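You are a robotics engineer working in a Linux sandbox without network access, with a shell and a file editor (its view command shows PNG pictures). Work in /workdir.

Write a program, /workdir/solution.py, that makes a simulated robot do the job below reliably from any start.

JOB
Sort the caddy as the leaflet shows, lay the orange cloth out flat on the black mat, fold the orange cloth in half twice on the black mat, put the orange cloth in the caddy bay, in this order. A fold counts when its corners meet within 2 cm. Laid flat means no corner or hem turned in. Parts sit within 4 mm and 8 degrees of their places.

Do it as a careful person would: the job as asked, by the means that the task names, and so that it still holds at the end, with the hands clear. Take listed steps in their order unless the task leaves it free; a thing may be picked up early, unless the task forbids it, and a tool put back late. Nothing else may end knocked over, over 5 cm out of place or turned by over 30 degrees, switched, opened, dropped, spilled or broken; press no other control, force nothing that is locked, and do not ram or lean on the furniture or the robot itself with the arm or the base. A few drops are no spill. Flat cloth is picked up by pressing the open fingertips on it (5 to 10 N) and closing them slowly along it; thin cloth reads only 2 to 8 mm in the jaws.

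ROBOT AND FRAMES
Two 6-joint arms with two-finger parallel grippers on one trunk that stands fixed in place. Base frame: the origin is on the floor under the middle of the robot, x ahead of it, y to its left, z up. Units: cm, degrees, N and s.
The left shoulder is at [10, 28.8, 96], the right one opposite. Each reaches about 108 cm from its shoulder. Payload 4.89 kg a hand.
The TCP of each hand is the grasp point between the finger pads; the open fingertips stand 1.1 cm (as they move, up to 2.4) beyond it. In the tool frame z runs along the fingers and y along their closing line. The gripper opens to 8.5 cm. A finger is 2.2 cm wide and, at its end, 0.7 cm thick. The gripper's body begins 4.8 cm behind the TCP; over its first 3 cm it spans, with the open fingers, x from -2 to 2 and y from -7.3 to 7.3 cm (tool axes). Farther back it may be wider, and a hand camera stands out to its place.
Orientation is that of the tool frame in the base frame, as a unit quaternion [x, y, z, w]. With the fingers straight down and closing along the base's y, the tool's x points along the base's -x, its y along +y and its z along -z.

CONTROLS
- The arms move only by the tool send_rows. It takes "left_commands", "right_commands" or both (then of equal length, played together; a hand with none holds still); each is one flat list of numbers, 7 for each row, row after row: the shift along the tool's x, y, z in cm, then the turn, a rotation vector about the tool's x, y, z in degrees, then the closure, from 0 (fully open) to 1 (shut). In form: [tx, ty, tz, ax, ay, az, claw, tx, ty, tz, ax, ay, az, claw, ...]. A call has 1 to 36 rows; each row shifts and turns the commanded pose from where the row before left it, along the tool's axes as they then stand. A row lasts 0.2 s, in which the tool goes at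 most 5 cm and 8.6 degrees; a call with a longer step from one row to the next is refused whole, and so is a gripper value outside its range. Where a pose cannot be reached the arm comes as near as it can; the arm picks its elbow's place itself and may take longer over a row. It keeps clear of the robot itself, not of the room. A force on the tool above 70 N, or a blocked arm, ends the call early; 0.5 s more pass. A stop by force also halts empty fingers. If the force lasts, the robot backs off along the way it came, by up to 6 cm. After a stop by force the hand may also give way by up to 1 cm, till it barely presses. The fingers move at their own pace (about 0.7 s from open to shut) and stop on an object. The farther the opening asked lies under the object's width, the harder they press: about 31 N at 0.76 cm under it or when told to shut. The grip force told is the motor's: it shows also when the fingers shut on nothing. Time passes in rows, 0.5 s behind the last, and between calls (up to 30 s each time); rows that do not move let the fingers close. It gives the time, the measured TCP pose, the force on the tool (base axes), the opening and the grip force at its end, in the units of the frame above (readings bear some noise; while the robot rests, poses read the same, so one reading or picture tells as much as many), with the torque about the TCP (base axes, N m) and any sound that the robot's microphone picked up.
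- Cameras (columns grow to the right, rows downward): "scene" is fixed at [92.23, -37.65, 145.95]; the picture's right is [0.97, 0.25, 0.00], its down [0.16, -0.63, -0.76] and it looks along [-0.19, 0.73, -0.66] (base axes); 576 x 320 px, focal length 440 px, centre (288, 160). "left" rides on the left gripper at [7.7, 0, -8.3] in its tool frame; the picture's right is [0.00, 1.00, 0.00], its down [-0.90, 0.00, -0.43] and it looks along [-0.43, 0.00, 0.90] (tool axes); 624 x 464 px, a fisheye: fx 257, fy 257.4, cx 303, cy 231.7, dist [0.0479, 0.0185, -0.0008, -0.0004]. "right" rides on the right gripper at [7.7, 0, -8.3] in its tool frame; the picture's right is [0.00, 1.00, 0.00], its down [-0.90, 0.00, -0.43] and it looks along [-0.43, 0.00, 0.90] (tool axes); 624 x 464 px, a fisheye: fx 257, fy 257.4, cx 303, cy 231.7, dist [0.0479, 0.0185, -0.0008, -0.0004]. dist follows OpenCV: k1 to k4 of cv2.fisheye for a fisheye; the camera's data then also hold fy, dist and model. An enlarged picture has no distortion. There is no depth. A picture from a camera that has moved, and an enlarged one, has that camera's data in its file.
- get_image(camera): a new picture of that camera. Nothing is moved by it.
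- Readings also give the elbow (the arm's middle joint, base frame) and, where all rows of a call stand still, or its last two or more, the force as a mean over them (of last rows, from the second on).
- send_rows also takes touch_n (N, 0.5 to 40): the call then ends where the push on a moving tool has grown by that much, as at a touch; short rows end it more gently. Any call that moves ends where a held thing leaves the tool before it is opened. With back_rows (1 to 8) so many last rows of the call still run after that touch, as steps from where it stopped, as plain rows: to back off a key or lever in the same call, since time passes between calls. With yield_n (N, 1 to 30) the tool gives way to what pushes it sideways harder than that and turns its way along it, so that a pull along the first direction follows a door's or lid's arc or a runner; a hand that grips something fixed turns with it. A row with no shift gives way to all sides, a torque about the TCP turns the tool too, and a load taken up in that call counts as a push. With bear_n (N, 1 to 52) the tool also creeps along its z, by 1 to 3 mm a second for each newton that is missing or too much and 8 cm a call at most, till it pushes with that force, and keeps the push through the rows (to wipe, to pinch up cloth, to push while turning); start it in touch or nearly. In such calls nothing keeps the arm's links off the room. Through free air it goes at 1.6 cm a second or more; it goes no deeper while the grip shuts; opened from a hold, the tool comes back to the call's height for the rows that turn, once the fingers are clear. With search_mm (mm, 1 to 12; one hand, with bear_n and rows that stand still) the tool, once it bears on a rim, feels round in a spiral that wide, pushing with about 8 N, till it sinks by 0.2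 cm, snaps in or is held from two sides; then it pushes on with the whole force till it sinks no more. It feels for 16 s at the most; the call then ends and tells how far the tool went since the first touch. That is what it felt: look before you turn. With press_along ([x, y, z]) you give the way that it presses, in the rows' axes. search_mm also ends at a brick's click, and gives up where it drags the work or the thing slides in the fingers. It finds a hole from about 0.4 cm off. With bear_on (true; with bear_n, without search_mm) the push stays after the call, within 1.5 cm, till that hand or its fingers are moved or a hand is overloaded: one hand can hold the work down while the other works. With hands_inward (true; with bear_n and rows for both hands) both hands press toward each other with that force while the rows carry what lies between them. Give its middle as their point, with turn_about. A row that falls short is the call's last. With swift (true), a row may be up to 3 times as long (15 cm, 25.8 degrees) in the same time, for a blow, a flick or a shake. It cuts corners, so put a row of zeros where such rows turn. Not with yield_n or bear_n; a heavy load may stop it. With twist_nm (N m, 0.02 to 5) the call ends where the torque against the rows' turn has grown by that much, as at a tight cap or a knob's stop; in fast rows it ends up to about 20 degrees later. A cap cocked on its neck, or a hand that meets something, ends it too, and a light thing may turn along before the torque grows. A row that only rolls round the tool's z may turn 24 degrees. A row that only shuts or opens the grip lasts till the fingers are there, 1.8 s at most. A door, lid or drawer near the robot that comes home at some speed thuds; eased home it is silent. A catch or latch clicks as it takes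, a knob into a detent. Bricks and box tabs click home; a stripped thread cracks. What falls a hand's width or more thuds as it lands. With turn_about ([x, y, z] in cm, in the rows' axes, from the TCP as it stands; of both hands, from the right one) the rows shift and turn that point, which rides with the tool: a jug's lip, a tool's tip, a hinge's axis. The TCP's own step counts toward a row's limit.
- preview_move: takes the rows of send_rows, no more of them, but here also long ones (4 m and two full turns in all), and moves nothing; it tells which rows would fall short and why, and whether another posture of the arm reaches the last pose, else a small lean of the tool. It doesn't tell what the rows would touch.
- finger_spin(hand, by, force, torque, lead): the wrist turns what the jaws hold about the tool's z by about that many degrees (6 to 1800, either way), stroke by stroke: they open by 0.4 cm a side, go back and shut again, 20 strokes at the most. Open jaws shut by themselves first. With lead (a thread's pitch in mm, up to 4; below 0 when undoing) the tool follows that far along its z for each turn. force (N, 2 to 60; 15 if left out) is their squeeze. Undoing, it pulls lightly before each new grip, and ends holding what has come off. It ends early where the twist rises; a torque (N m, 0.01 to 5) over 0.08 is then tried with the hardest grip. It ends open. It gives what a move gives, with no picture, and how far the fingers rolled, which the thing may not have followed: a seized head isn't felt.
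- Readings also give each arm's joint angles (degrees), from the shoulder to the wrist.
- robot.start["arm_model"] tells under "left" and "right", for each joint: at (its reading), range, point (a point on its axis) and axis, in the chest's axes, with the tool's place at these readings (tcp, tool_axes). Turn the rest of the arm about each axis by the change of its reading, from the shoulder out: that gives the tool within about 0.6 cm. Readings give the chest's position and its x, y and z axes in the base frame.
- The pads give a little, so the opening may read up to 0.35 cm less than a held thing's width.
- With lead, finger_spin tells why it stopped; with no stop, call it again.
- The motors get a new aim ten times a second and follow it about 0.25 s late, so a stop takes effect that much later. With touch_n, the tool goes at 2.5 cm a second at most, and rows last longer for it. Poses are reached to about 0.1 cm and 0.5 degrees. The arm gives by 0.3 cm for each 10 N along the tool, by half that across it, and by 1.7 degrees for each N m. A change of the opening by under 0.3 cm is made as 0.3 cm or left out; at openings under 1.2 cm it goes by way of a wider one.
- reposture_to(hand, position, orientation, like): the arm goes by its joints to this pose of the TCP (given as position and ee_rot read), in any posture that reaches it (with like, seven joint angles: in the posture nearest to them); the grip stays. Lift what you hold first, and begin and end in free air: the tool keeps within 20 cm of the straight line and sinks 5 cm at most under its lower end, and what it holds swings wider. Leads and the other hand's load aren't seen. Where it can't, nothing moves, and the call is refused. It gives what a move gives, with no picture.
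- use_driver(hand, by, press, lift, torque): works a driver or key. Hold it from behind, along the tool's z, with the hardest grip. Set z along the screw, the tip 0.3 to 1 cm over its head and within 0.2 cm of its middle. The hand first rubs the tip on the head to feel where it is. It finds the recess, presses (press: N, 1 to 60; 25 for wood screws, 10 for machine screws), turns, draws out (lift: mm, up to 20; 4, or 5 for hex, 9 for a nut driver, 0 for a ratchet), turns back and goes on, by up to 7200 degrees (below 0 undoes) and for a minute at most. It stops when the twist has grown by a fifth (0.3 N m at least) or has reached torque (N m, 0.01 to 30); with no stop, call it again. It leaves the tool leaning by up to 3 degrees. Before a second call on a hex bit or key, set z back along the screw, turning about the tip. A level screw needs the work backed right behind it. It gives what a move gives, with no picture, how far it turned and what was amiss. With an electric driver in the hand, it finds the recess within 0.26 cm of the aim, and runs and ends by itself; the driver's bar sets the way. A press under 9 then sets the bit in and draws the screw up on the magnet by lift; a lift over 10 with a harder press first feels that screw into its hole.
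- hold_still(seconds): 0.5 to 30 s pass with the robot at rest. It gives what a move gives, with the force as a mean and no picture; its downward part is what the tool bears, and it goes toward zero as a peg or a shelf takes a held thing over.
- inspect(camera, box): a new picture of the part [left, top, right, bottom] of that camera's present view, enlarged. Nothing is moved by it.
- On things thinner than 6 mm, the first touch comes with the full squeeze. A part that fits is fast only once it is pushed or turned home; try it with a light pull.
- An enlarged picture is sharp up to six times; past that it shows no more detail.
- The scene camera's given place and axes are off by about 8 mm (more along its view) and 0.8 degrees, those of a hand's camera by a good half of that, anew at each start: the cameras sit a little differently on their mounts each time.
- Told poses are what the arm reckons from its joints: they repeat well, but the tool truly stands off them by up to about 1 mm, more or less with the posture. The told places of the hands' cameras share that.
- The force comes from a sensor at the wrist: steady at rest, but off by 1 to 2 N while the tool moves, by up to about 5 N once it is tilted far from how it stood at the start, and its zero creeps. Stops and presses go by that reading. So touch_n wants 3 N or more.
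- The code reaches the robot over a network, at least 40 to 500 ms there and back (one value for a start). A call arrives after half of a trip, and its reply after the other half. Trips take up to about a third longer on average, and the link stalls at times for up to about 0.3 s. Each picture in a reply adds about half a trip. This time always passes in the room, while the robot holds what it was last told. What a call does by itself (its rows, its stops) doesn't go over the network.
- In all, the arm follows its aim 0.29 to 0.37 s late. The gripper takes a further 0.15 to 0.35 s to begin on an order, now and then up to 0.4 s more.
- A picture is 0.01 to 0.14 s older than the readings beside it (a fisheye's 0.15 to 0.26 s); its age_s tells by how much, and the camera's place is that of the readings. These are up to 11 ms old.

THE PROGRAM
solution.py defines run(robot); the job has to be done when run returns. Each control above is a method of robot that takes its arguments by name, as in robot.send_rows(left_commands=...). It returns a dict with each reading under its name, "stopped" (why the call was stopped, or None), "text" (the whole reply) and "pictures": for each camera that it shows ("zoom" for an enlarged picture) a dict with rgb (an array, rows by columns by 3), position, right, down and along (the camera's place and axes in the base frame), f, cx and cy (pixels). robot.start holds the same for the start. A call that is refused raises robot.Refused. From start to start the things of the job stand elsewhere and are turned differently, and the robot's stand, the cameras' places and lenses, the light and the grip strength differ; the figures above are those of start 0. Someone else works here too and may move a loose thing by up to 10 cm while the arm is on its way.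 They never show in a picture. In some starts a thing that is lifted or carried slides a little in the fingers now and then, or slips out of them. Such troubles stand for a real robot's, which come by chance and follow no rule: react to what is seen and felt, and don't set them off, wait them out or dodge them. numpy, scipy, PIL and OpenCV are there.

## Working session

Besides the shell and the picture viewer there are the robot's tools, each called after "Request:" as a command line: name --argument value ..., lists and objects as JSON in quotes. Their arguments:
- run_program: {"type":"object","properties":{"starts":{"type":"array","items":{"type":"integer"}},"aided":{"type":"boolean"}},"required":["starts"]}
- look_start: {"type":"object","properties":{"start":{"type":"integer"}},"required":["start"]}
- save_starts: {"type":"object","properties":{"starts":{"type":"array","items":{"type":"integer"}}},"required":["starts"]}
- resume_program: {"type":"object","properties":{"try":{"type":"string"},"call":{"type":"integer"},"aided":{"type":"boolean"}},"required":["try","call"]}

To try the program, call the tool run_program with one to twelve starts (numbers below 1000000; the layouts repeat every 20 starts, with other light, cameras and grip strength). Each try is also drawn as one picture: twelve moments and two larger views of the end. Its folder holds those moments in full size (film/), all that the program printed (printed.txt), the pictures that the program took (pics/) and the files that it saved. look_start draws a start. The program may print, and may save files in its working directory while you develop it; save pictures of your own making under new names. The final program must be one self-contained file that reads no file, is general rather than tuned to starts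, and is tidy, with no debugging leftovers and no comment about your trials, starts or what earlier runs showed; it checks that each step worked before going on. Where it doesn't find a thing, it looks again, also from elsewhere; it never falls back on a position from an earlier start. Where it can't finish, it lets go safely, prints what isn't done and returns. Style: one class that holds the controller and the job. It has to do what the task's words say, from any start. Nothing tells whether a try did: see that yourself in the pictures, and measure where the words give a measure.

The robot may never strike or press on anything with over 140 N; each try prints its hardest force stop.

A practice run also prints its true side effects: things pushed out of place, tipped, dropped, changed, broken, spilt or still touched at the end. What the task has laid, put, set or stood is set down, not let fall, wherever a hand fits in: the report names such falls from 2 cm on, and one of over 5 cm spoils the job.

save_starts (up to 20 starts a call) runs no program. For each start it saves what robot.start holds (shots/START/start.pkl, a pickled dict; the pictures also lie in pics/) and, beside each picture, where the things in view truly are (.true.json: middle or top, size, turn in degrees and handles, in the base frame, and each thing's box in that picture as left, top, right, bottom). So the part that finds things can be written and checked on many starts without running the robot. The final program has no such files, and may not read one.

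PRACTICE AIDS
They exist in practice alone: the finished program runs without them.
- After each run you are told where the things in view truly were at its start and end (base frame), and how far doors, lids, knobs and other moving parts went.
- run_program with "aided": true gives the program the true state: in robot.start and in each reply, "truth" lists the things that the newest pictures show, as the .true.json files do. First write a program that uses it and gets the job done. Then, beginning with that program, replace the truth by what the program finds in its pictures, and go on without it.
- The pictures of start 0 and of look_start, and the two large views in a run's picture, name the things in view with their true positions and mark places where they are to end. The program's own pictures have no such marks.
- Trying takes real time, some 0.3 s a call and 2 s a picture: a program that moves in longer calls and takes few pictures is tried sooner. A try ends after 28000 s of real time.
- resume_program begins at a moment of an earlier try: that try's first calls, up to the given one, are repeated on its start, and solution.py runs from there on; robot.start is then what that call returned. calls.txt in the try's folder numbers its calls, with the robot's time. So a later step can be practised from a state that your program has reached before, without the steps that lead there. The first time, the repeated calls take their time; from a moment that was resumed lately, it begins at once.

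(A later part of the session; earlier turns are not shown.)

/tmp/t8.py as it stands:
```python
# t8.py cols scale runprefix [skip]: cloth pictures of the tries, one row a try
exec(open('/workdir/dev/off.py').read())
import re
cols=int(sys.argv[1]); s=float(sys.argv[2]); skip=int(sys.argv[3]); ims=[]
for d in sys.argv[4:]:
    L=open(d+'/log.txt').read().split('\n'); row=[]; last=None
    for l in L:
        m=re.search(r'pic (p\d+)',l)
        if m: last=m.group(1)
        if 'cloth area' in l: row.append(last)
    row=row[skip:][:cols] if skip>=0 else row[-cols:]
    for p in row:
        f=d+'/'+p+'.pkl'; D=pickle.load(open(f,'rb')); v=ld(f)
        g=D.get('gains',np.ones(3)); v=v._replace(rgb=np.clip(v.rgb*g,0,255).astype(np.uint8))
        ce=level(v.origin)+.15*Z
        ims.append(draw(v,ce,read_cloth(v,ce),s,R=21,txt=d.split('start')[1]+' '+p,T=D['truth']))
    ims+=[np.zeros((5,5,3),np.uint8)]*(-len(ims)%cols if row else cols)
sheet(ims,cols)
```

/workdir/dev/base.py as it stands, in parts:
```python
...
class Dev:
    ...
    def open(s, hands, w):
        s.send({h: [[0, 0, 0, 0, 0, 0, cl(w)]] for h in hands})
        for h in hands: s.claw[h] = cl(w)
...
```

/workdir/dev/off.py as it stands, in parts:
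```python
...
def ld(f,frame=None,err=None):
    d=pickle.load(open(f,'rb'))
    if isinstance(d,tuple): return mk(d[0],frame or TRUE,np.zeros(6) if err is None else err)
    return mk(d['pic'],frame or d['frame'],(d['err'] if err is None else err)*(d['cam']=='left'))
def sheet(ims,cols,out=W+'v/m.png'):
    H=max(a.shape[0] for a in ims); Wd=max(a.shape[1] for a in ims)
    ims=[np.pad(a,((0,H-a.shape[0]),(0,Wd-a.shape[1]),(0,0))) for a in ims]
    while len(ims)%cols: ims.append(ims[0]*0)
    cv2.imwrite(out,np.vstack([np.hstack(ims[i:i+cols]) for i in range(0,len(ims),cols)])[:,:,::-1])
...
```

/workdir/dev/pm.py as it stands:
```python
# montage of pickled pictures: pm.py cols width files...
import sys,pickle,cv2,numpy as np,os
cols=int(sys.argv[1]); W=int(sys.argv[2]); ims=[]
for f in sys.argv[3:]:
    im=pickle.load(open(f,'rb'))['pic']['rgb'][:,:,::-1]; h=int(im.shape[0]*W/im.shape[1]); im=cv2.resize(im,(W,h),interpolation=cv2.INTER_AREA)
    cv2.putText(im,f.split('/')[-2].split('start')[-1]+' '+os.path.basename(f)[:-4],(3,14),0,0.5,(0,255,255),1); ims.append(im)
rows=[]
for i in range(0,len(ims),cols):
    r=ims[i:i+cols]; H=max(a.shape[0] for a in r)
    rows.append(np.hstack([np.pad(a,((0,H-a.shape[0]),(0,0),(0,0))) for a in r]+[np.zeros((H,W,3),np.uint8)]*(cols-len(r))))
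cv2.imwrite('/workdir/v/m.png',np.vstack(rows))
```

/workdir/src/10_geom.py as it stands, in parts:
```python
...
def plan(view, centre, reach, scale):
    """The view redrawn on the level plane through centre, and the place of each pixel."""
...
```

Request:
run_program --starts '[0,1,2,3,4,5,6,7,8,9,10,11]' --aided true

```text
start 0: the program ran to its end; ended at 74 s after 40 calls; force stops 0; side effects: none; picture: runs/026_start0/film.png
truly, at the start (base frame, cm): blue guitar polish bottle middle [83.8, 27.0, 79.1], turned -45.0 degrees; yellow fretboard oil bottle middle [88.5, 22.3, 78.6], turned -45.0 degrees; green string cleaner bottle middle [77.4, 25.3, 78.1], turned -45.0 degrees; white nut lubricant bottle middle [86.8, 15.9, 77.6], turned -45.0 degrees; red wax pot middle [75.7, 18.9, 76.5], turned -45.0 degrees; purple coarse fret eraser middle [80.4, 14.2, 76.7], turned -45.0 degrees; pink fine fret eraser middle [82.1, 20.6, 76.7], turned -45.0 degrees; orange cloth middle [96.6, 35.7, 75.6], its own corners [[96.6, 45.8, 74.1], [87.1, 35.0, 74.1], [99.2, 26.5, 74.1], [108.1, 36.4, 74.2]], 32% lying open; black mat top [66.5, 44.6, 74.2], turned -45.0 degrees; caddy bay top [82.1, 20.6, 74.7], turned -45.0 degrees
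truly, at the end (base frame, cm): blue guitar polish bottle middle [83.8, 27.0, 79.1], turned -45.0 degrees; yellow fretboard oil bottle middle [88.5, 22.3, 78.6], turned -45.0 degrees; green string cleaner bottle middle [77.4, 25.3, 78.1], turned -45.0 degrees; white nut lubricant bottle middle [86.8, 15.9, 77.6], turned -45.0 degrees; red wax pot middle [75.7, 18.9, 76.5], turned -45.0 degrees; purple coarse fret eraser middle [80.4, 14.2, 76.7], turned -45.0 degrees; pink fine fret eraser middle [82.1, 20.6, 76.7], turned -45.0 degrees; orange cloth middle [60.3, 43.7, 75.1], its own corners [[50.7, 48.8, 74.3], [61.9, 29.8, 74.3], [73.5, 44.7, 74.3], [63.3, 60.7, 74.3]], 63% lying open; black mat top [66.5, 44.6, 74.2], turned -45.0 degrees; caddy bay top [82.1, 20.6, 74.7], turned -45.0 degrees

start 1: the program ran to its end; ended at 80 s after 40 calls; force stops 0; side effects: none; picture: runs/026_start1/film.png
truly, at the start (base frame, cm): blue guitar polish bottle middle [83.8, 27.0, 79.1], turned -45.0 degrees; yellow fretboard oil bottle middle [88.5, 22.3, 78.6], turned -45.0 degrees; green string cleaner bottle middle [77.4, 25.2, 78.1], turned -45.0 degrees; white nut lubricant bottle middle [86.8, 15.9, 77.6], turned -45.0 degrees; red wax pot middle [75.7, 18.9, 76.5], turned -45.0 degrees; purple coarse fret eraser middle [80.4, 14.2, 76.7], turned -45.0 degrees; pink fine fret eraser middle [82.1, 20.6, 76.7], turned -45.0 degrees; orange cloth middle [96.6, 35.7, 75.6], its own corners [[96.6, 45.8, 74.1], [87.1, 35.0, 74.1], [99.2, 26.5, 74.1], [108.1, 36.4, 74.2]], 32% lying open; black mat top [66.5, 44.6, 74.2], turned -45.0 degrees; caddy bay top [82.1, 20.6, 74.7], turned -45.0 degrees; blue t-shirt middle [32.9, 81.8, 77.1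], its own corners (two of the hem, then the upper outer ends) [[25.4, 80.7, 74.4], [29.5, 80.1, 74.4], [39.2, 78.3, 74.3], [22.3, 84.5, 74.3]], the middle of its top edge [43.8, 88.8, 75.6], 18% lying open
truly, at the end (base frame, cm): blue guitar polish bottle middle [83.8, 27.0, 79.1], turned -45.0 degrees; yellow fretboard oil bottle middle [88.5, 22.3, 78.6], turned -45.0 degrees; green string cleaner bottle middle [77.4, 25.2, 78.1], turned -45.0 degrees; white nut lubricant bottle middle [86.8, 15.9, 77.6], turned -45.0 degrees; red wax pot middle [75.7, 18.9, 76.5], turned -45.0 degrees; purple coarse fret eraser middle [80.4, 14.2, 76.7], turned -45.0 degrees; pink fine fret eraser middle [82.1, 20.6, 76.7], turned -45.0 degrees; orange cloth middle [61.4, 42.6, 75.1], its own corners [[53.6, 49.2, 74.3], [59.7, 30.3, 74.3], [74.2, 39.9, 74.3], [67.1, 58.7, 74.4]], 58% lying open; black mat top [66.5, 44.6, 74.2], turned -45.0 degrees; caddy bay top [82.1, 20.6, 74.7], turned -45.0 degrees

start 2: the program ran to its end; ended at 264 s after 102 calls; force stops 0; side effects: none; picture: runs/026_start2/film.png
truly, at the start (base frame, cm): blue guitar polish bottle middle [83.8, 27.0, 79.1], turned -45.0 degrees; yellow fretboard oil bottle middle [88.5, 22.3, 78.6], turned -45.0 degrees; green string cleaner bottle middle [77.4, 25.2, 78.1], turned -45.0 degrees; white nut lubricant bottle middle [86.8, 15.9, 77.6], turned -45.0 degrees; red wax pot middle [75.7, 18.9, 76.5], turned -45.0 degrees; purple coarse fret eraser middle [80.4, 14.2, 76.7], turned -45.0 degrees; pink fine fret eraser middle [82.1, 20.6, 76.7], turned -45.0 degrees; orange cloth middle [96.6, 35.7, 75.6], its own corners [[96.6, 45.8, 74.1], [87.1, 35.0, 74.1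], [99.2, 26.5, 74.1], [108.1, 36.4, 74.2]], 32% lying open; black mat top [66.5, 44.6, 74.2], turned -45.0 degrees; caddy bay top [82.1, 20.6, 74.7], turned -45.0 degrees; blue t-shirt middle [32.9, 81.8, 77.1], its own corners (two of the hem, then the upper outer ends) [[25.4, 80.7, 74.4], [29.5, 80.1, 74.4], [39.2, 78.3, 74.3], [22.3, 84.5, 74.3]], the middle of its top edge [43.8, 88.8, 75.6], 18% lying open; care kit caddy middle [86.3, 16.3, 75.3], turned -45.0 degrees
truly, at the end (base frame, cm): blue guitar polish bottle middle [83.8, 27.0, 79.1], turned -45.0 degrees; yellow fretboard oil bottle middle [88.5, 22.3, 78.6], turned -45.0 degrees; green string cleaner bottle middle [77.4, 25.2, 78.1], turned -45.0 degrees; white nut lubricant bottle middle [86.8, 15.9, 77.6], turned -45.0 degrees; red wax pot middle [75.7, 18.9, 76.5], turned -45.0 degrees; purple coarse fret eraser middle [80.4, 14.2, 76.7], turned -45.0 degrees; pink fine fret eraser middle [82.1, 20.6, 76.7], turned -45.0 degrees; orange cloth middle [68.4, 41.8, 74.7], its own corners [[68.7, 52.2, 74.3], [67.1, 48.2, 74.9], [67.6, 50.7, 74.3], [67.7, 51.0, 74.5]], 27% lying open; black mat top [66.5, 44.6, 74.2], turned -45.0 degrees; caddy bay top [82.1, 20.6, 74.7], turned -45.0 degrees

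start 3: the program ran to its end; ended at 247 s after 100 calls; force stops 0; side effects: none; picture: runs/026_start3/film.png
truly, at the start (base frame, cm): blue guitar polish bottle middle [83.8, 27.0, 79.1], turned -45.0 degrees; yellow fretboard oil bottle middle [88.5, 22.3, 78.6], turned -45.0 degrees; green string cleaner bottle middle [77.4, 25.2, 78.1], turned -45.0 degrees; white nut lubricant bottle middle [86.8, 15.9, 77.6], turned -45.0 degrees; red wax pot middle [75.7, 18.9, 76.5], turned -45.0 degrees; purple coarse fret eraser middle [80.4, 14.2, 76.7], turned -45.0 degrees; pink fine fret eraser middle [82.1, 20.6, 76.7], turned -45.0 degrees; orange cloth middle [96.6, 35.7, 75.6], its own corners [[96.6, 45.8, 74.1], [87.1, 35.0, 74.1], [99.2, 26.5, 74.1], [108.1, 36.4, 74.2]], 32% lying open; black mat top [66.5, 44.6, 74.2], turned -45.0 degrees; caddy bay top [82.1, 20.6, 74.7], turned -45.0 degrees; care kit caddy middle [86.3, 16.3, 75.3], turned -45.0 degrees
truly, at the end (base frame, cm): blue guitar polish bottle middle [83.8, 27.0, 79.1], turned -45.0 degrees; yellow fretboard oil bottle middle [88.5, 22.3, 78.6], turned -45.0 degrees; green string cleaner bottle middle [77.4, 25.2, 78.1], turned -45.0 degrees; white nut lubricant bottle middle [86.8, 15.9, 77.6], turned -45.0 degrees; red wax pot middle [75.7, 18.9, 76.5], turned -45.0 degrees; purple coarse fret eraser middle [80.4, 14.2, 76.7], turned -45.0 degrees; pink fine fret eraser middle [82.1, 20.6, 76.7], turned -45.0 degrees; orange cloth middle [67.0, 42.6, 74.9], its own corners [[68.2, 52.9, 74.6], [67.3, 48.9, 77.5], [66.5, 51.6, 74.3], [65.9, 51.3, 74.4]], 28% lying open; black mat top [66.5, 44.6, 74.2], turned -45.0 degrees; caddy bay top [82.1, 20.6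, 74.7], turned -45.0 degrees

start 4: the program ran to its end; ended at 98 s after 40 calls; force stops 0; side effects: none; picture: runs/026_start4/film.png
truly, at the start (base frame, cm): blue guitar polish bottle middle [83.8, 27.0, 79.1], turned -45.0 degrees; yellow fretboard oil bottle middle [88.5, 22.3, 78.6], turned -45.0 degrees; green string cleaner bottle middle [77.4, 25.3, 78.1], turned -45.0 degrees; white nut lubricant bottle middle [86.8, 15.9, 77.6], turned -45.0 degrees; red wax pot middle [75.7, 18.9, 76.5], turned -45.0 degrees; purple coarse fret eraser middle [80.4, 14.2, 76.7], turned -45.0 degrees; pink fine fret eraser middle [82.1, 20.6, 76.7], turned -45.0 degrees; orange cloth middle [96.6, 35.7, 75.6], its own corners [[96.6, 45.8, 74.1], [87.1, 35.0, 74.1], [99.2, 26.5, 74.1], [108.1, 36.4, 74.2]], 32% lying open; black mat top [66.5, 44.6, 74.2], turned -45.0 degrees; caddy bay top [82.1, 20.6, 74.7], turned -45.0 degrees; blue t-shirt middle [32.8, 81.8, 77.1], its own corners (two of the hem, then the upper outer ends) [[25.4, 80.7, 74.4], [29.5, 80.1, 74.4], [39.2, 78.4, 74.3], [22.3, 84.5, 74.3]], the middle of its top edge [43.8, 88.8, 75.6], 18% lying open
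truly, at the end (base frame, cm): blue guitar polish bottle middle [83.8, 27.0, 79.1], turned -45.0 degrees; yellow fretboard oil bottle middle [88.5, 22.3, 78.6], turned -45.0 degrees; green string cleaner bottle middle [77.4, 25.3, 78.1], turned -45.0 degrees; white nut lubricant bottle middle [86.8, 15.9, 77.6], turned -45.0 degrees; red wax pot middle [75.7, 18.9, 76.5], turned -45.0 degrees; purple coarse fret eraser middle [80.4, 14.2, 76.7], turned -45.0 degrees; pink fine fret eraser middle [82.1, 20.6, 76.7], turned -45.0 degrees; orange cloth middle [63.3, 43.5, 75.0], its own corners [[49.6, 55.7, 74.3], [58.0, 29.4, 74.5], [72.3, 35.7, 74.3], [76.7, 54.2, 74.4]], 70% lying open; black mat top [66.5, 44.6, 74.2], turned -45.0 degrees; caddy bay top [82.1, 20.6, 74.7], turned -45.0 degrees

start 5: the program ran to its end; ended at 377 s after 145 calls; force stops 0; side effects: none; picture: runs/026_start5/film.png
truly, at the start (base frame, cm): blue guitar polish bottle middle [83.8, 27.0, 79.1], turned -45.0 degrees; yellow fretboard oil bottle middle [88.5, 22.3, 78.6], turned -45.0 degrees; green string cleaner bottle middle [77.4, 25.2, 78.1], turned -45.0 degrees; white nut lubricant bottle middle [86.8, 15.9, 77.6], turned -45.0 degrees; red wax pot middle [75.7, 18.9, 76.5], turned -45.0 degrees; purple coarse fret eraser middle [80.4, 14.2, 76.7], turned -45.0 degrees; pink fine fret eraser middle [82.1, 20.6, 76.7], turned -45.0 degrees; orange cloth middle [96.6, 35.7, 75.6], its own corners [[96.6, 45.8, 74.1], [87.1, 35.0, 74.1], [99.2, 26.5, 74.1], [108.1, 36.4, 74.2]], 32% lying open; black mat top [66.5, 44.6, 74.2], turned -45.0 degrees; caddy bay top [82.1, 20.6, 74.7], turned -45.0 degrees; blue t-shirt middle [32.9, 81.8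, 77.1], its own corners (two of the hem, then the upper outer ends) [[25.4, 80.7, 74.4], [29.5, 80.1, 74.4], [39.2, 78.3, 74.3], [22.3, 84.5, 74.3]], the middle of its top edge [43.8, 88.8, 75.6], 18% lying open
truly, at the end (base frame, cm): blue guitar polish bottle middle [83.8, 27.0, 79.1], turned -45.0 degrees; yellow fretboard oil bottle middle [88.5, 22.3, 78.6], turned -45.0 degrees; green string cleaner bottle middle [77.4, 25.2, 78.1], turned -45.0 degrees; white nut lubricant bottle middle [86.8, 15.9, 77.6], turned -45.0 degrees; red wax pot middle [75.7, 18.9, 76.5], turned -45.0 degrees; purple coarse fret eraser middle [80.4, 14.2, 76.7], turned -45.0 degrees; pink fine fret eraser middle [82.1, 20.6, 76.7], turned -45.0 degrees; orange cloth middle [67.0, 43.1, 74.7], its own corners [[67.8, 53.3, 74.3], [67.4, 51.9, 75.5], [67.3, 51.9, 74.3], [66.6, 52.2, 74.6]], 27% lying open; black mat top [66.5, 44.6, 74.2], turned -45.0 degrees; caddy bay top [82.1, 20.6, 74.7], turned -45.0 degrees

start 6: the program ran to its end; ended at 80 s after 40 calls; force stops 0; side effects: none; picture: runs/026_start6/film.png
truly, at the start (base frame, cm): blue guitar polish bottle middle [83.8, 27.0, 79.1], turned -45.0 degrees; yellow fretboard oil bottle middle [88.5, 22.3, 78.6], turned -45.0 degrees; green string cleaner bottle middle [77.4, 25.2, 78.1], turned -45.0 degrees; white nut lubricant bottle middle [86.8, 15.9, 77.6], turned -45.0 degrees; red wax pot middle [75.7, 18.9, 76.5], turned -45.0 degrees; purple coarse fret eraser middle [80.4, 14.2, 76.7], turned -45.0 degrees; pink fine fret eraser middle [82.1, 20.6, 76.7], turned -45.0 degrees; orange cloth middle [96.6, 35.7, 75.6], its own corners [[96.6, 45.8, 74.1], [87.1, 35.0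, 74.1], [99.2, 26.5, 74.1], [108.1, 36.4, 74.2]], 32% lying open; black mat top [66.5, 44.6, 74.2], turned -45.0 degrees; caddy bay top [82.1, 20.6, 74.7], turned -45.0 degrees; care kit caddy middle [86.3, 16.3, 75.3], turned -45.0 degrees; blue t-shirt middle [32.9, 81.8, 77.1], its own corners (two of the hem, then the upper outer ends) [[25.4, 80.7, 74.4], [29.5, 80.1, 74.4], [39.2, 78.3, 74.3], [22.3, 84.5, 74.3]], the middle of its top edge [43.8, 88.8, 75.6], 18% lying open
truly, at the end (base frame, cm): blue guitar polish bottle middle [83.8, 27.0, 79.1], turned -45.0 degrees; yellow fretboard oil bottle middle [88.5, 22.3, 78.6], turned -45.0 degrees; green string cleaner bottle middle [77.4, 25.2, 78.1], turned -45.0 degrees; white nut lubricant bottle middle [86.8, 15.9, 77.6], turned -45.0 degrees; red wax pot middle [75.7, 18.9, 76.5], turned -45.0 degrees; purple coarse fret eraser middle [80.4, 14.2, 76.7], turned -45.0 degrees; pink fine fret eraser middle [82.1, 20.6, 76.7], turned -45.0 degrees; orange cloth middle [57.9, 44.9, 75.0], its own corners [[46.6, 49.0, 74.3], [57.5, 30.7, 74.3], [71.0, 45.9, 74.3], [60.3, 62.4, 74.4]], 66% lying open; black mat top [66.5, 44.6, 74.2], turned -45.0 degrees; caddy bay top [82.1, 20.6, 74.7], turned -45.0 degrees

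start 7: the program ran to its end; ended at 81 s after 40 calls; force stops 0; side effects: none; picture: runs/026_start7/film.png
truly, at the start (base frame, cm): blue guitar polish bottle middle [83.8, 27.0, 79.1], turned -45.0 degrees; yellow fretboard oil bottle middle [88.5, 22.3, 78.6], turned -45.0 degrees; green string cleaner bottle middle [77.4, 25.2, 78.1], turned -45.0 degrees; white nut lubricant bottle middle [86.8, 15.9, 77.6], turned -45.0 degrees; red wax pot middle [75.7, 18.9, 76.5], turned -45.0 degrees; purple coarse fret eraser middle [80.4, 14.2, 76.7], turned -45.0 degrees; pink fine fret eraser middle [82.1, 20.6, 76.7], turned -45.0 degrees; orange cloth middle [96.6, 35.7, 75.6], its own corners [[96.6, 45.8, 74.1], [87.1, 35.0, 74.1], [99.2, 26.5, 74.1], [108.1, 36.4, 74.2]], 32% lying open; black mat top [66.5, 44.6, 74.2], turned -45.0 degrees; caddy bay top [82.1, 20.6, 74.7], turned -45.0 degrees
truly, at the end (base frame, cm): blue guitar polish bottle middle [83.8, 27.0, 79.1], turned -45.0 degrees; yellow fretboard oil bottle middle [88.5, 22.3, 78.6], turned -45.0 degrees; green string cleaner bottle middle [77.4, 25.2, 78.1], turned -45.0 degrees; white nut lubricant bottle middle [86.8, 15.9, 77.6], turned -45.0 degrees; red wax pot middle [75.7, 18.9, 76.5], turned -45.0 degrees; purple coarse fret eraser middle [80.4, 14.2, 76.7], turned -45.0 degrees; pink fine fret eraser middle [82.1, 20.6, 76.7], turned -45.0 degrees; orange cloth middle [56.9, 43.4, 75.3], its own corners [[46.4, 47.5, 74.3], [58.7, 30.4, 74.3], [68.2, 47.8, 74.4], [57.0, 59.9, 74.3]], 56% lying open; black mat top [66.5, 44.6, 74.2], turned -45.0 degrees; caddy bay top [82.1, 20.6, 74.7], turned -45.0 degrees

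start 8: the program ran to its end; ended at 330 s after 128 calls; force stops 0; side effects: none; picture: runs/026_start8/film.png
truly, at the start (base frame, cm): blue guitar polish bottle middle [83.8, 27.0, 79.1], turned -45.0 degrees; yellow fretboard oil bottle middle [88.5, 22.3, 78.6], turned -45.0 degrees; green string cleaner bottle middle [77.4, 25.2, 78.1], turned -45.0 degrees; white nut lubricant bottle middle [86.8, 15.9, 77.6], turned -45.0 degrees; red wax pot middle [75.7, 18.9, 76.5], turned -45.0 degrees; purple coarse fret eraser middle [80.4, 14.2, 76.7], turned -45.0 degrees; pink fine fret eraser middle [82.1, 20.6, 76.7], turned -45.0 degrees; orange cloth middle [96.6, 35.7, 75.6], its own corners [[96.6, 45.8, 74.1], [87.1, 35.0, 74.1], [99.2, 26.5, 74.1], [108.1, 36.4, 74.2]], 32% lying open; black mat top [66.5, 44.6, 74.2], turned -45.0 degrees; caddy bay top [82.1, 20.6, 74.7], turned -45.0 degrees
truly, at the end (base frame, cm): blue guitar polish bottle middle [83.8, 27.0, 79.1], turned -45.0 degrees; yellow fretboard oil bottle middle [88.5, 22.3, 78.6], turned -45.0 degrees; green string cleaner bottle middle [77.4, 25.2, 78.1], turned -45.0 degrees; white nut lubricant bottle middle [86.8, 15.9, 77.6], turned -45.0 degrees; red wax pot middle [75.7, 18.9, 76.5], turned -45.0 degrees; purple coarse fret eraser middle [80.4, 14.2, 76.7], turned -45.0 degrees; pink fine fret eraser middle [82.1, 20.6, 76.7], turned -45.0 degrees; orange cloth middle [67.9, 41.3, 74.4], its own corners [[47.8, 41.7, 74.3], [67.5, 22.4, 74.5], [86.9, 40.7, 74.3], [68.0, 57.8, 74.3]], 100% lying open; black mat top [66.5, 44.6, 74.2], turned -45.0 degrees; caddy bay top [82.1, 20.6, 74.7], turned -45.0 degrees; leaflet middle [104.3, 59.2, 87.3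], turned -41.0 degrees; care kit caddy middle [86.3, 16.3, 75.3], turned -45.0 degrees

start 9: the program ran to its end; ended at 239 s after 100 calls; force stops 0; side effects: none; picture: runs/026_start9/film.png
truly, at the start (base frame, cm): blue guitar polish bottle middle [83.8, 27.0, 79.1], turned -45.0 degrees; yellow fretboard oil bottle middle [88.5, 22.3, 78.6], turned -45.0 degrees; green string cleaner bottle middle [77.4, 25.2, 78.1], turned -45.0 degrees; white nut lubricant bottle middle [86.8, 15.9, 77.6], turned -45.0 degrees; red wax pot middle [75.7, 18.9, 76.5], turned -45.0 degrees; purple coarse fret eraser middle [80.4, 14.2, 76.7], turned -45.0 degrees; pink fine fret eraser middle [82.1, 20.6, 76.7], turned -45.0 degrees; orange cloth middle [96.6, 35.7, 75.6], its own corners [[96.6, 45.8, 74.1], [87.1, 35.0, 74.1], [99.2, 26.5, 74.1], [108.1, 36.4, 74.2]], 32% lying open; black mat top [66.5, 44.6, 74.2], turned -45.0 degrees; caddy bay top [82.1, 20.6, 74.7], turned -45.0 degrees
truly, at the end (base frame, cm): blue guitar polish bottle middle [83.8, 27.0, 79.1], turned -45.0 degrees; yellow fretboard oil bottle middle [88.5, 22.3, 78.6], turned -45.0 degrees; green string cleaner bottle middle [77.4, 25.2, 78.1], turned -45.0 degrees; white nut lubricant bottle middle [86.8, 15.9, 77.6], turned -45.0 degrees; red wax pot middle [75.7, 18.9, 76.5], turned -45.0 degrees; purple coarse fret eraser middle [80.4, 14.2, 76.7], turned -45.0 degrees; pink fine fret eraser middle [82.1, 20.6, 76.7], turned -45.0 degrees; orange cloth middle [67.2, 43.1, 74.7], its own corners [[68.1, 53.5, 74.3], [67.9, 45.0, 75.1], [66.5, 51.7, 74.3], [66.3, 51.9, 74.5]], 27% lying open; black mat top [66.5, 44.6, 74.2], turned -45.0 degrees;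 caddy bay top [82.1, 20.6, 74.7], turned -45.0 degrees

start 10: the program ran to its end; ended at 91 s after 40 calls; force stops 0; side effects: none; picture: runs/026_start10/film.png
truly, at the start (base frame, cm): blue guitar polish bottle middle [83.8, 27.0, 79.1], turned -45.0 degrees; yellow fretboard oil bottle middle [88.5, 22.3, 78.6], turned -45.0 degrees; green string cleaner bottle middle [77.4, 25.2, 78.1], turned -45.0 degrees; white nut lubricant bottle middle [86.8, 15.9, 77.6], turned -45.0 degrees; red wax pot middle [75.7, 18.9, 76.5], turned -45.0 degrees; purple coarse fret eraser middle [80.4, 14.2, 76.7], turned -45.0 degrees; pink fine fret eraser middle [82.1, 20.6, 76.7], turned -45.0 degrees; orange cloth middle [96.6, 35.7, 75.6], its own corners [[96.6, 45.8, 74.1], [87.1, 35.0, 74.1], [99.2, 26.5, 74.1], [108.1, 36.4, 74.2]], 32% lying open; black mat top [66.5, 44.6, 74.2], turned -45.0 degrees; caddy bay top [82.1, 20.6, 74.7], turned -45.0 degrees
truly, at the end (base frame, cm): blue guitar polish bottle middle [83.8, 27.0, 79.1], turned -45.0 degrees; yellow fretboard oil bottle middle [88.5, 22.3, 78.6], turned -45.0 degrees; green string cleaner bottle middle [77.4, 25.2, 78.1], turned -45.0 degrees; white nut lubricant bottle middle [86.8, 15.9, 77.6], turned -45.0 degrees; red wax pot middle [75.7, 18.9, 76.5], turned -45.0 degrees; purple coarse fret eraser middle [80.4, 14.2, 76.7], turned -45.0 degrees; pink fine fret eraser middle [82.1, 20.6, 76.7], turned -45.0 degrees; orange cloth middle [59.9, 44.4, 75.0], its own corners [[48.0, 51.4, 74.2], [55.9, 31.2, 74.5], [73.5, 42.7, 74.3], [65.8, 60.8, 74.4]], 68% lying open; black mat top [66.5, 44.6, 74.2], turned -45.0 degrees; caddy bay top [82.1, 20.6, 74.7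], turned -45.0 degrees

start 11: the program ran to its end; ended at 94 s after 40 calls; force stops 0; side effects: none; picture: runs/026_start11/film.png
truly, at the start (base frame, cm): blue guitar polish bottle middle [83.8, 27.0, 79.1], turned -45.0 degrees; yellow fretboard oil bottle middle [88.5, 22.3, 78.6], turned -45.0 degrees; green string cleaner bottle middle [77.4, 25.2, 78.1], turned -45.0 degrees; white nut lubricant bottle middle [86.8, 15.9, 77.6], turned -45.0 degrees; red wax pot middle [75.7, 18.9, 76.5], turned -45.0 degrees; purple coarse fret eraser middle [80.4, 14.2, 76.7], turned -45.0 degrees; pink fine fret eraser middle [82.1, 20.6, 76.7], turned -45.0 degrees; orange cloth middle [96.6, 35.7, 75.6], its own corners [[96.6, 45.8, 74.1], [87.1, 35.0, 74.1], [99.2, 26.5, 74.1], [108.1, 36.4, 74.2]], 32% lying open; black mat top [66.5, 44.6, 74.2], turned -45.0 degrees; caddy bay top [82.1, 20.6, 74.7], turned -45.0 degrees
truly, at the end (base frame, cm): blue guitar polish bottle middle [83.8, 27.0, 79.1], turned -45.0 degrees; yellow fretboard oil bottle middle [88.5, 22.3, 78.6], turned -45.0 degrees; green string cleaner bottle middle [77.4, 25.2, 78.1], turned -45.0 degrees; white nut lubricant bottle middle [86.8, 15.9, 77.6], turned -45.0 degrees; red wax pot middle [75.7, 18.9, 76.5], turned -45.0 degrees; purple coarse fret eraser middle [80.4, 14.2, 76.7], turned -45.0 degrees; pink fine fret eraser middle [82.1, 20.6, 76.7], turned -45.0 degrees; orange cloth middle [56.8, 43.7, 75.1], its own corners [[48.8, 48.5, 74.3], [56.6, 31.1, 74.6], [69.2, 43.7, 74.3], [58.9, 60.6, 74.3]], 58% lying open; black mat top [66.5, 44.6, 74.2], turned -45.0 degrees; caddy bay top [82.1, 20.6, 74.7], turned -45.0 degrees
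```

```bash
cd /workdir; python3 /tmp/t8.py 1 5.5 1 runs/026_start{0,4,8,1,5,9,2,6,10,3,7,11};  python3 -c "
import cv2,numpy as np
b=cv2.imread('/workdir/v/m.png');h=b.shape[0]//4
cv2.imwrite('/workdir/v/a.png',np.hstack([b[i*h:(i+1)*h] for i in range(4)]))"; python3 /tmp/t8.py 6 5.5 2 runs/026_start{2,3,5,8,9}; for d in runs/026_start{2,3,5,8,9}; do echo $d; grep -v "pic p\|true cloth\|cloth area\|hung\|variant" $d/log.txt | cut -c1-130; done; grep -h pinch runs/026_start{0,1,4,6,7,10,11}/log.txt | cut -c1-80
```

```text
runs/026_start2
  pinch [0.72] ('left', [23.8, 10.4, 3.2], 0, 0.72)
hem 0.3 [-12.24, 13.32, 0.15] [-20.01, -13.61, 0.15] True
  pinch [0.25, 0.58] ('right', [-17.0, -13.2, 3.1], 20, 0.25) ('left', [-9.8, 11.2, 3.2], 0, 0.22)
  release 1
square [27.97, 27.97, 27.91, 27.98] [np.float64(0.5), np.float64(0.5), np.float64(0.3), np.float64(0.4)] 1.02
  pinch [0.47, 0.25] ('right', [-0.4, -13.9, 3.1], 3, 0.25) ('left', [1.5, 10.9, 3.2], 0, 0.25)
strip [3.46, -2.21, 0.0] [0.07, 1.0, 0.0] 13.74 28.03 0.83
strip [3.22, -8.02, 0.0] [0.01, 1.0, 0.0] 13.83 27.24 2.52
  edge grip 0.29 [0.1, -0.6, 3.5]
packet [3.4, -0.75, 0.0] [-0.02, 1.0, 0.0] 13.75 14.24 0.73
runs/026_start3
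  pinch [0.46] ('left', [23.9, 10.4, 3.1], 0, 0.42)
hem 0.37 [-15.78, 8.34, 0.15] [-18.25, -19.51, 0.15] True
  pinch [0.34, 0.19] ('right', [-15.6, -17.8, 3.1], 3, 0.3) ('left', [-13.4, 6.3, 3.3], 0, 0.19)
  release 0
square [26.99, 26.91, 28.2, 27.83] [np.float64(0.6), np.float64(0.3), np.float64(0.4), np.float64(0.3)] 0.99
  pinch [0.34, 0.27] ('right', [-0.5, -13.3, 3.2], 4, 0.27) ('left', [-1.4, 11.4, 3.2], 0, 0.27)
strip [1.79, -0.87, 0.0] [-0.04, 1.0, 0.0] 13.8 27.52 1.23
strip [1.89, -8.38, 0.0] [0.0, 1.0, 0.0] 13.75 27.2 1.25
  edge grip 0.27 [-2.2, -1.8, 11.2]
packet [1.77, -1.13, 0.0] [-0.0, 1.0, 0.0] 13.75 14.32 0.95
runs/026_start5
  pinch [1.04] ('left', [24.0, 10.4, 3.0], 0, 1.0)
hem 0.5 [-11.83, 9.11, 0.15] [-15.42, -18.61, 0.15] True
  pinch [0.64, 0.68] ('right', [-12.7, -17.0, 3.0], 4, 0.24) ('left', [-9.5, 7.0, 3.2], 0, 0.2)
  release 0
hem 0.48 [-14.62, -15.9, 0.15] [12.26, -13.86, 0.15] False
hem 0.48 [12.26, -13.86, 0.15] [10.8, 13.87, 0.15] True
  pinch [0.2, 0.64] ('right', [9.3, -12.5, 3.7], 3, 0.2) ('left', [7.9, 12.2, 3.0], 0, 0.24)
  release 1
hem 1.6 [-12.34, 11.06, 0.15] [-13.58, -15.87, 0.15] True
  pinch [0.6, 0.24] ('right', [-10.5, -14.5, 3.1], 8, 0.24) ('left', [-9.4, 10.0, 3.1], 0, 0.24)
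  release 0
square [28.09, 26.93, 28.09, 26.92] [np.float64(0.4), np.float64(0.5), np.float64(0.5), np.float64(0.4)] 1.01
  pinch [0.24, 0.24] ('right', [-1.3, -13.0, 3.0], 4, 0.24) ('left', [-1.5, 11.8, 3.0], 0, 0.24)
strip [1.52, -0.79, 0.0] [0.0, 1.0, 0.0] 13.88 27.84 1.06
strip [1.49, -8.05, 0.0] [0.01, 1.0, 0.0] 13.86 26.94 0.98
  edge grip 0.28 [0.4, -0.2, 1.6]
packet [1.6, -0.94, 0.0] [0.03, 1.0, 0.0] 13.89 14.18 0.75
runs/026_start8
  pinch [0.76] ('left', [24.0, 10.5, 3.3], 0, 0.44)
hem 1.47 [-10.65, 10.36, 0.15] [-15.19, -12.79, 0.15] True
  pinch [0.76, 0.25] ('right', [-12.1, -12.1, 3.4], 15, 0.25) ('left', [-8.1, 8.1, 3.4], 0, 0.25)
  release 1
hem 0.76 [14.41, -15.23, 0.15] [13.32, 12.59, 0.15] True
  pinch [0.8, 0.68] ('right', [11.5, -13.5, 3.4], 0, 0.21) ('left', [10.5, 10.7, 3.3], 0, 0.21)
  release 0
square [28.44, 27.83, 27.65, 24.24] [np.float64(0.5), np.float64(0.8), np.float64(0.4), np.float64(0.8)] 0.98
smooth
hem 0.51 [-11.79, -15.36, 0.15] [16.19, -15.26, 0.15] False
hem 0.55 [16.19, -15.26, 0.15] [16.84, 12.5, 0.15] True
  pinch [0.68, 0.21] ('right', [13.5, -13.6, 3.3], 0, 0.21) ('left', [14.2, 10.7, 3.3], 0, 0.21)
  release 1
square [28.69, 27.79, 27.62, 23.96] [np.float64(0.5), np.float64(0.9), np.float64(0.5), np.float64(0.8)] 0.97
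smooth
Traceback (most recent call last):
  File "solution.py", line 1054, in run
    j.fold_once(*j.lay_flat())
                 ~~~~~~~~~~^^
  File "solution.py", line 938, in lay_flat
    raise RuntimeError('the cloth would not lie flat')
RuntimeError: the cloth would not lie flat

runs/026_start9
  pinch [0.53] ('left', [24.1, 10.4, 3.0], 0, 0.26)
hem 0.45 [-8.52, 11.21, 0.15] [-17.52, -15.23, 0.15] True
  pinch [0.23, 0.23] ('right', [-14.5, -14.7, 3.0], 11, 0.23) ('left', [-6.6, 8.6, 3.0], 0, 0.23)
  release 0
square [27.91, 27.74, 27.97, 27.69] [np.float64(0.3), np.float64(0.3), np.float64(0.3), np.float64(0.4)] 1.01
  pinch [0.23, 0.23] ('right', [-1.0, -13.8, 3.0], 4, 0.23) ('left', [-1.0, 11.5, 3.0], 0, 0.23)
strip [1.73, -1.31, 0.0] [-0.02, 1.0, 0.0] 13.87 27.43 0.81
strip [1.76, -8.44, 0.0] [-0.01, 1.0, 0.0] 13.78 27.52 2.32
  edge grip 0.33 [-0.6, 0.4, 9.9]
packet [1.72, -0.71, 0.0] [0.02, 1.0, 0.0] 13.78 14.21 0.81
  pinch [0.53] ('left', [23.9, 10.6, 3.0], 0, 0.53)
  pinch [0.68] ('left', [23.9, 10.5, 3.1], 0, 0.6)
  pinch [0.51] ('left', [24.0, 10.5, 3.0], 0, 0.29)
  pinch [0.61] ('left', [23.9, 10.6, 3.0], 0, 0.57)
  pinch [0.8] ('left', [23.9, 10.5, 3.0], 0, 0.68)
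  pinch [0.65] ('left', [23.9, 10.5, 3.0], 0, 0.56)
  pinch [0.65] ('left', [23.8, 10.4, 3.1], 0, 0.55)
```

View /workdir/v/a.png

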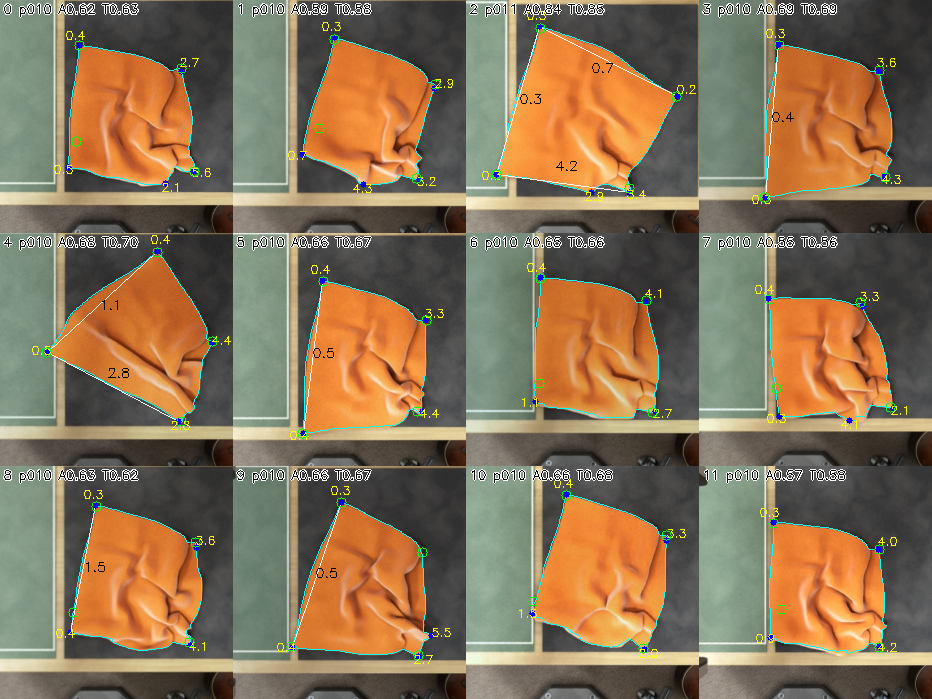

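View /workdir/v/m.png

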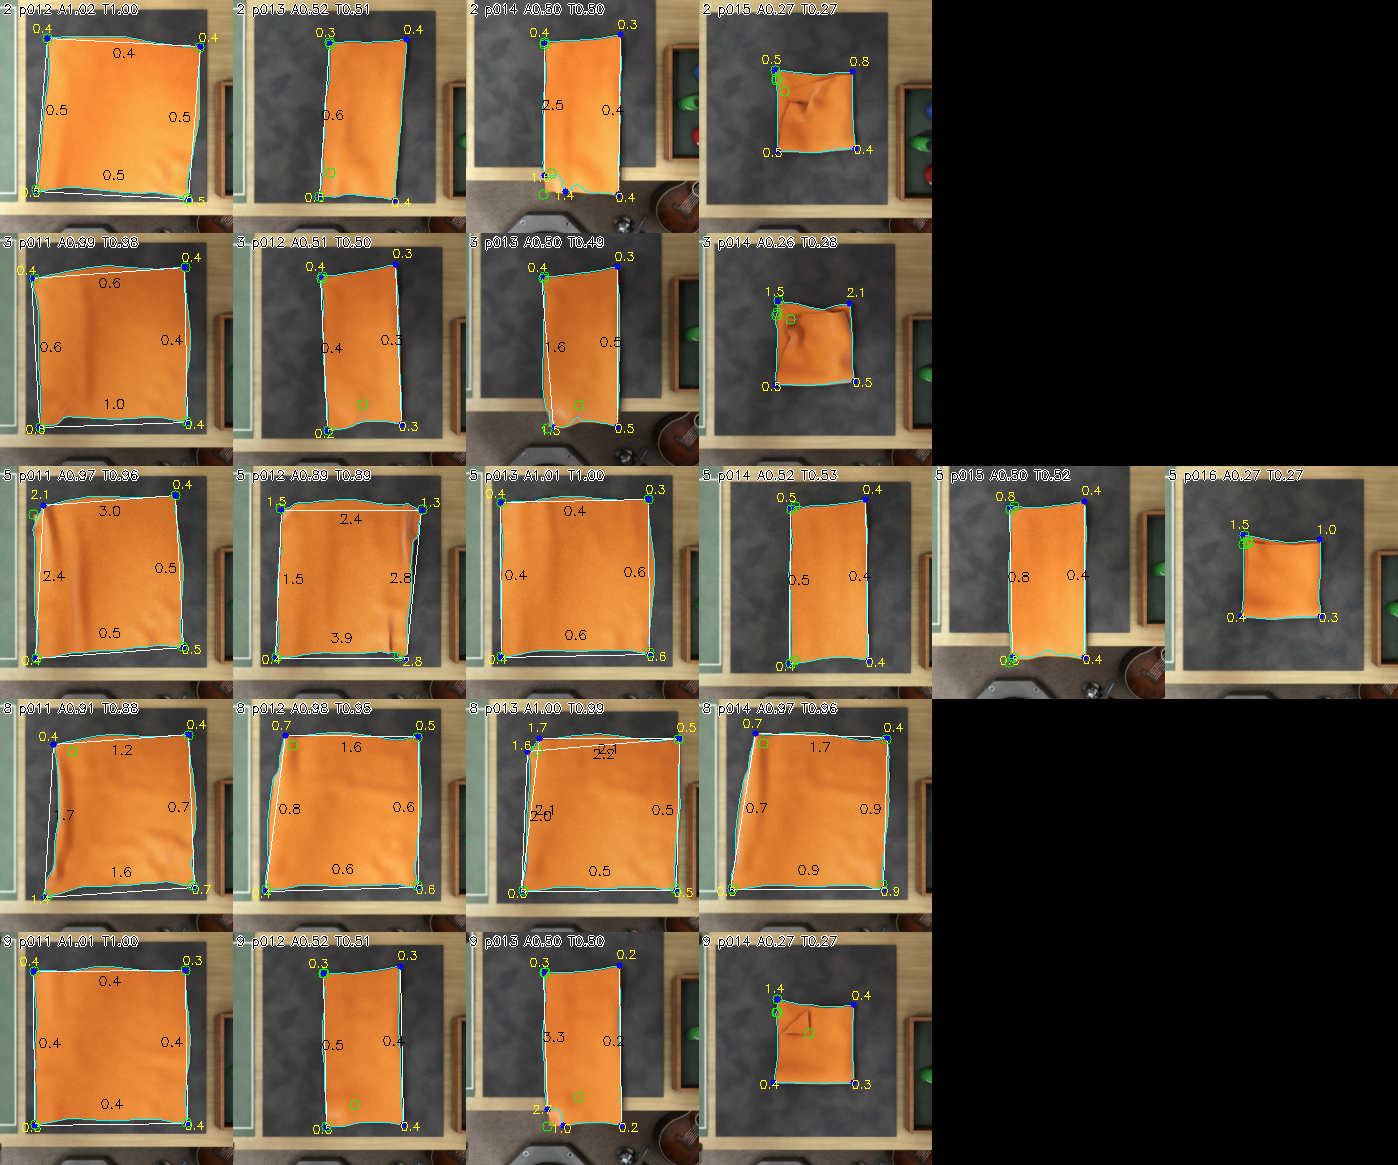

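```bash
cd /workdir && for d in runs/026_start{2,3,5,9}; do echo $d; grep "true cloth" $d/log.txt | tail -n 4; done; python3 dev/pm.py 4 360 runs/026_start2/p015.pkl runs/026_start3/p014.pkl runs/026_start5/p016.pkl runs/026_start9/p014.pkl; python3 - <<'EOF'
exec(open('/workdir/dev/off.py').read())
ims=[plan(ld(W+'runs/026_start'+f+'.pkl'),np.array([2,0,.4]),10,18)[0][::-1] for f in ('2/p015','3/p014','5/p016','9/p014')]
sheet(ims,4)
EOF
```

```text
runs/026_start2
     true cloth [[-14.5, -15.4, 0.5], [13.0, -17.0, 0.7], [15.2, 10.5, 0.3], [-12.4, 12.1, 0.3]] 1.0 1.0
     true cloth [[-4.6, -16.4, 0.3], [-2.6, -12.1, 0.4], [-2.6, 11.2, 0.3], [-2.6, 11.6, 0.5]] 0.51 1.8
     true cloth [[-3.8, -22.7, -1.2], [-2.4, -18.9, 0.6], [-3.6, 4.7, 0.3], [-3.6, 5.0, 0.5]] 0.5 1.5
     true cloth [[-3.8, 6.8, 0.3], [-2.2, 2.9, 0.9], [-3.6, 5.0, 0.3], [-3.7, 5.3, 0.5]] 0.27 2.2
runs/026_start3
     true cloth [[-13.8, -16.3, 0.5], [12.7, -15.2, 0.3], [12.4, 12.8, 0.3], [-15.0, 10.7, 0.3]] 0.98 1.1
     true cloth [[-4.4, -16.0, 0.8], [1.8, -11.4, 0.3], [-5.5, 12.0, 0.3], [-5.6, 11.6, 0.4]] 0.5 1.8
     true cloth [[-4.3, -23.2, -1.1], [1.6, -19.0, 0.1], [-5.0, 4.6, 0.3], [-5.0, 4.3, 0.4]] 0.49 1.9
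     true cloth [[-4.8, 7.0, 0.6], [-2.6, 3.5, 3.5], [-5.1, 4.9, 0.3], [-5.3, 4.3, 0.4]] 0.28 3.5
runs/026_start5
     true cloth [[-14.7, -15.7, 0.2], [12.3, -15.0, 0.5], [12.1, 12.9, 0.2], [-14.7, 12.3, 0.4]] 1.0 1.0
     true cloth [[-5.5, -15.7, 0.4], [-4.8, -15.1, 0.2], [-4.5, 12.8, 0.2], [-5.3, 12.3, 0.2]] 0.53 1.6
     true cloth [[-5.4, -23.0, -1.1], [-4.7, -22.1, -1.2], [-4.5, 5.5, 0.2], [-5.2, 4.9, 0.2]] 0.52 1.7
     true cloth [[-5.2, 7.0, 0.2], [-4.5, 5.7, 1.4], [-4.6, 5.7, 0.2], [-5.3, 5.4, 0.5]] 0.27 2.6
runs/026_start9
     true cloth [[-14.7, -15.9, 0.1], [12.9, -15.6, 0.1], [12.6, 12.1, 0.1], [-14.9, 11.8, 0.1]] 1.0 0.7
     true cloth [[-4.9, -15.8, 0.1], [0.3, -11.7, 0.1], [-5.1, 12.0, 0.1], [-5.3, 12.1, 0.3]] 0.51 1.6
     true cloth [[-4.6, -23.0, -1.0], [0.9, -17.6, 0.1], [-5.0, 4.9, 0.1], [-5.3, 4.9, 0.3]] 0.5 1.6
     true cloth [[-5.3, 7.3, 0.1], [0.6, 1.2, 0.9], [-5.1, 4.9, 0.1], [-5.4, 4.9, 0.3]] 0.27 2.1
```

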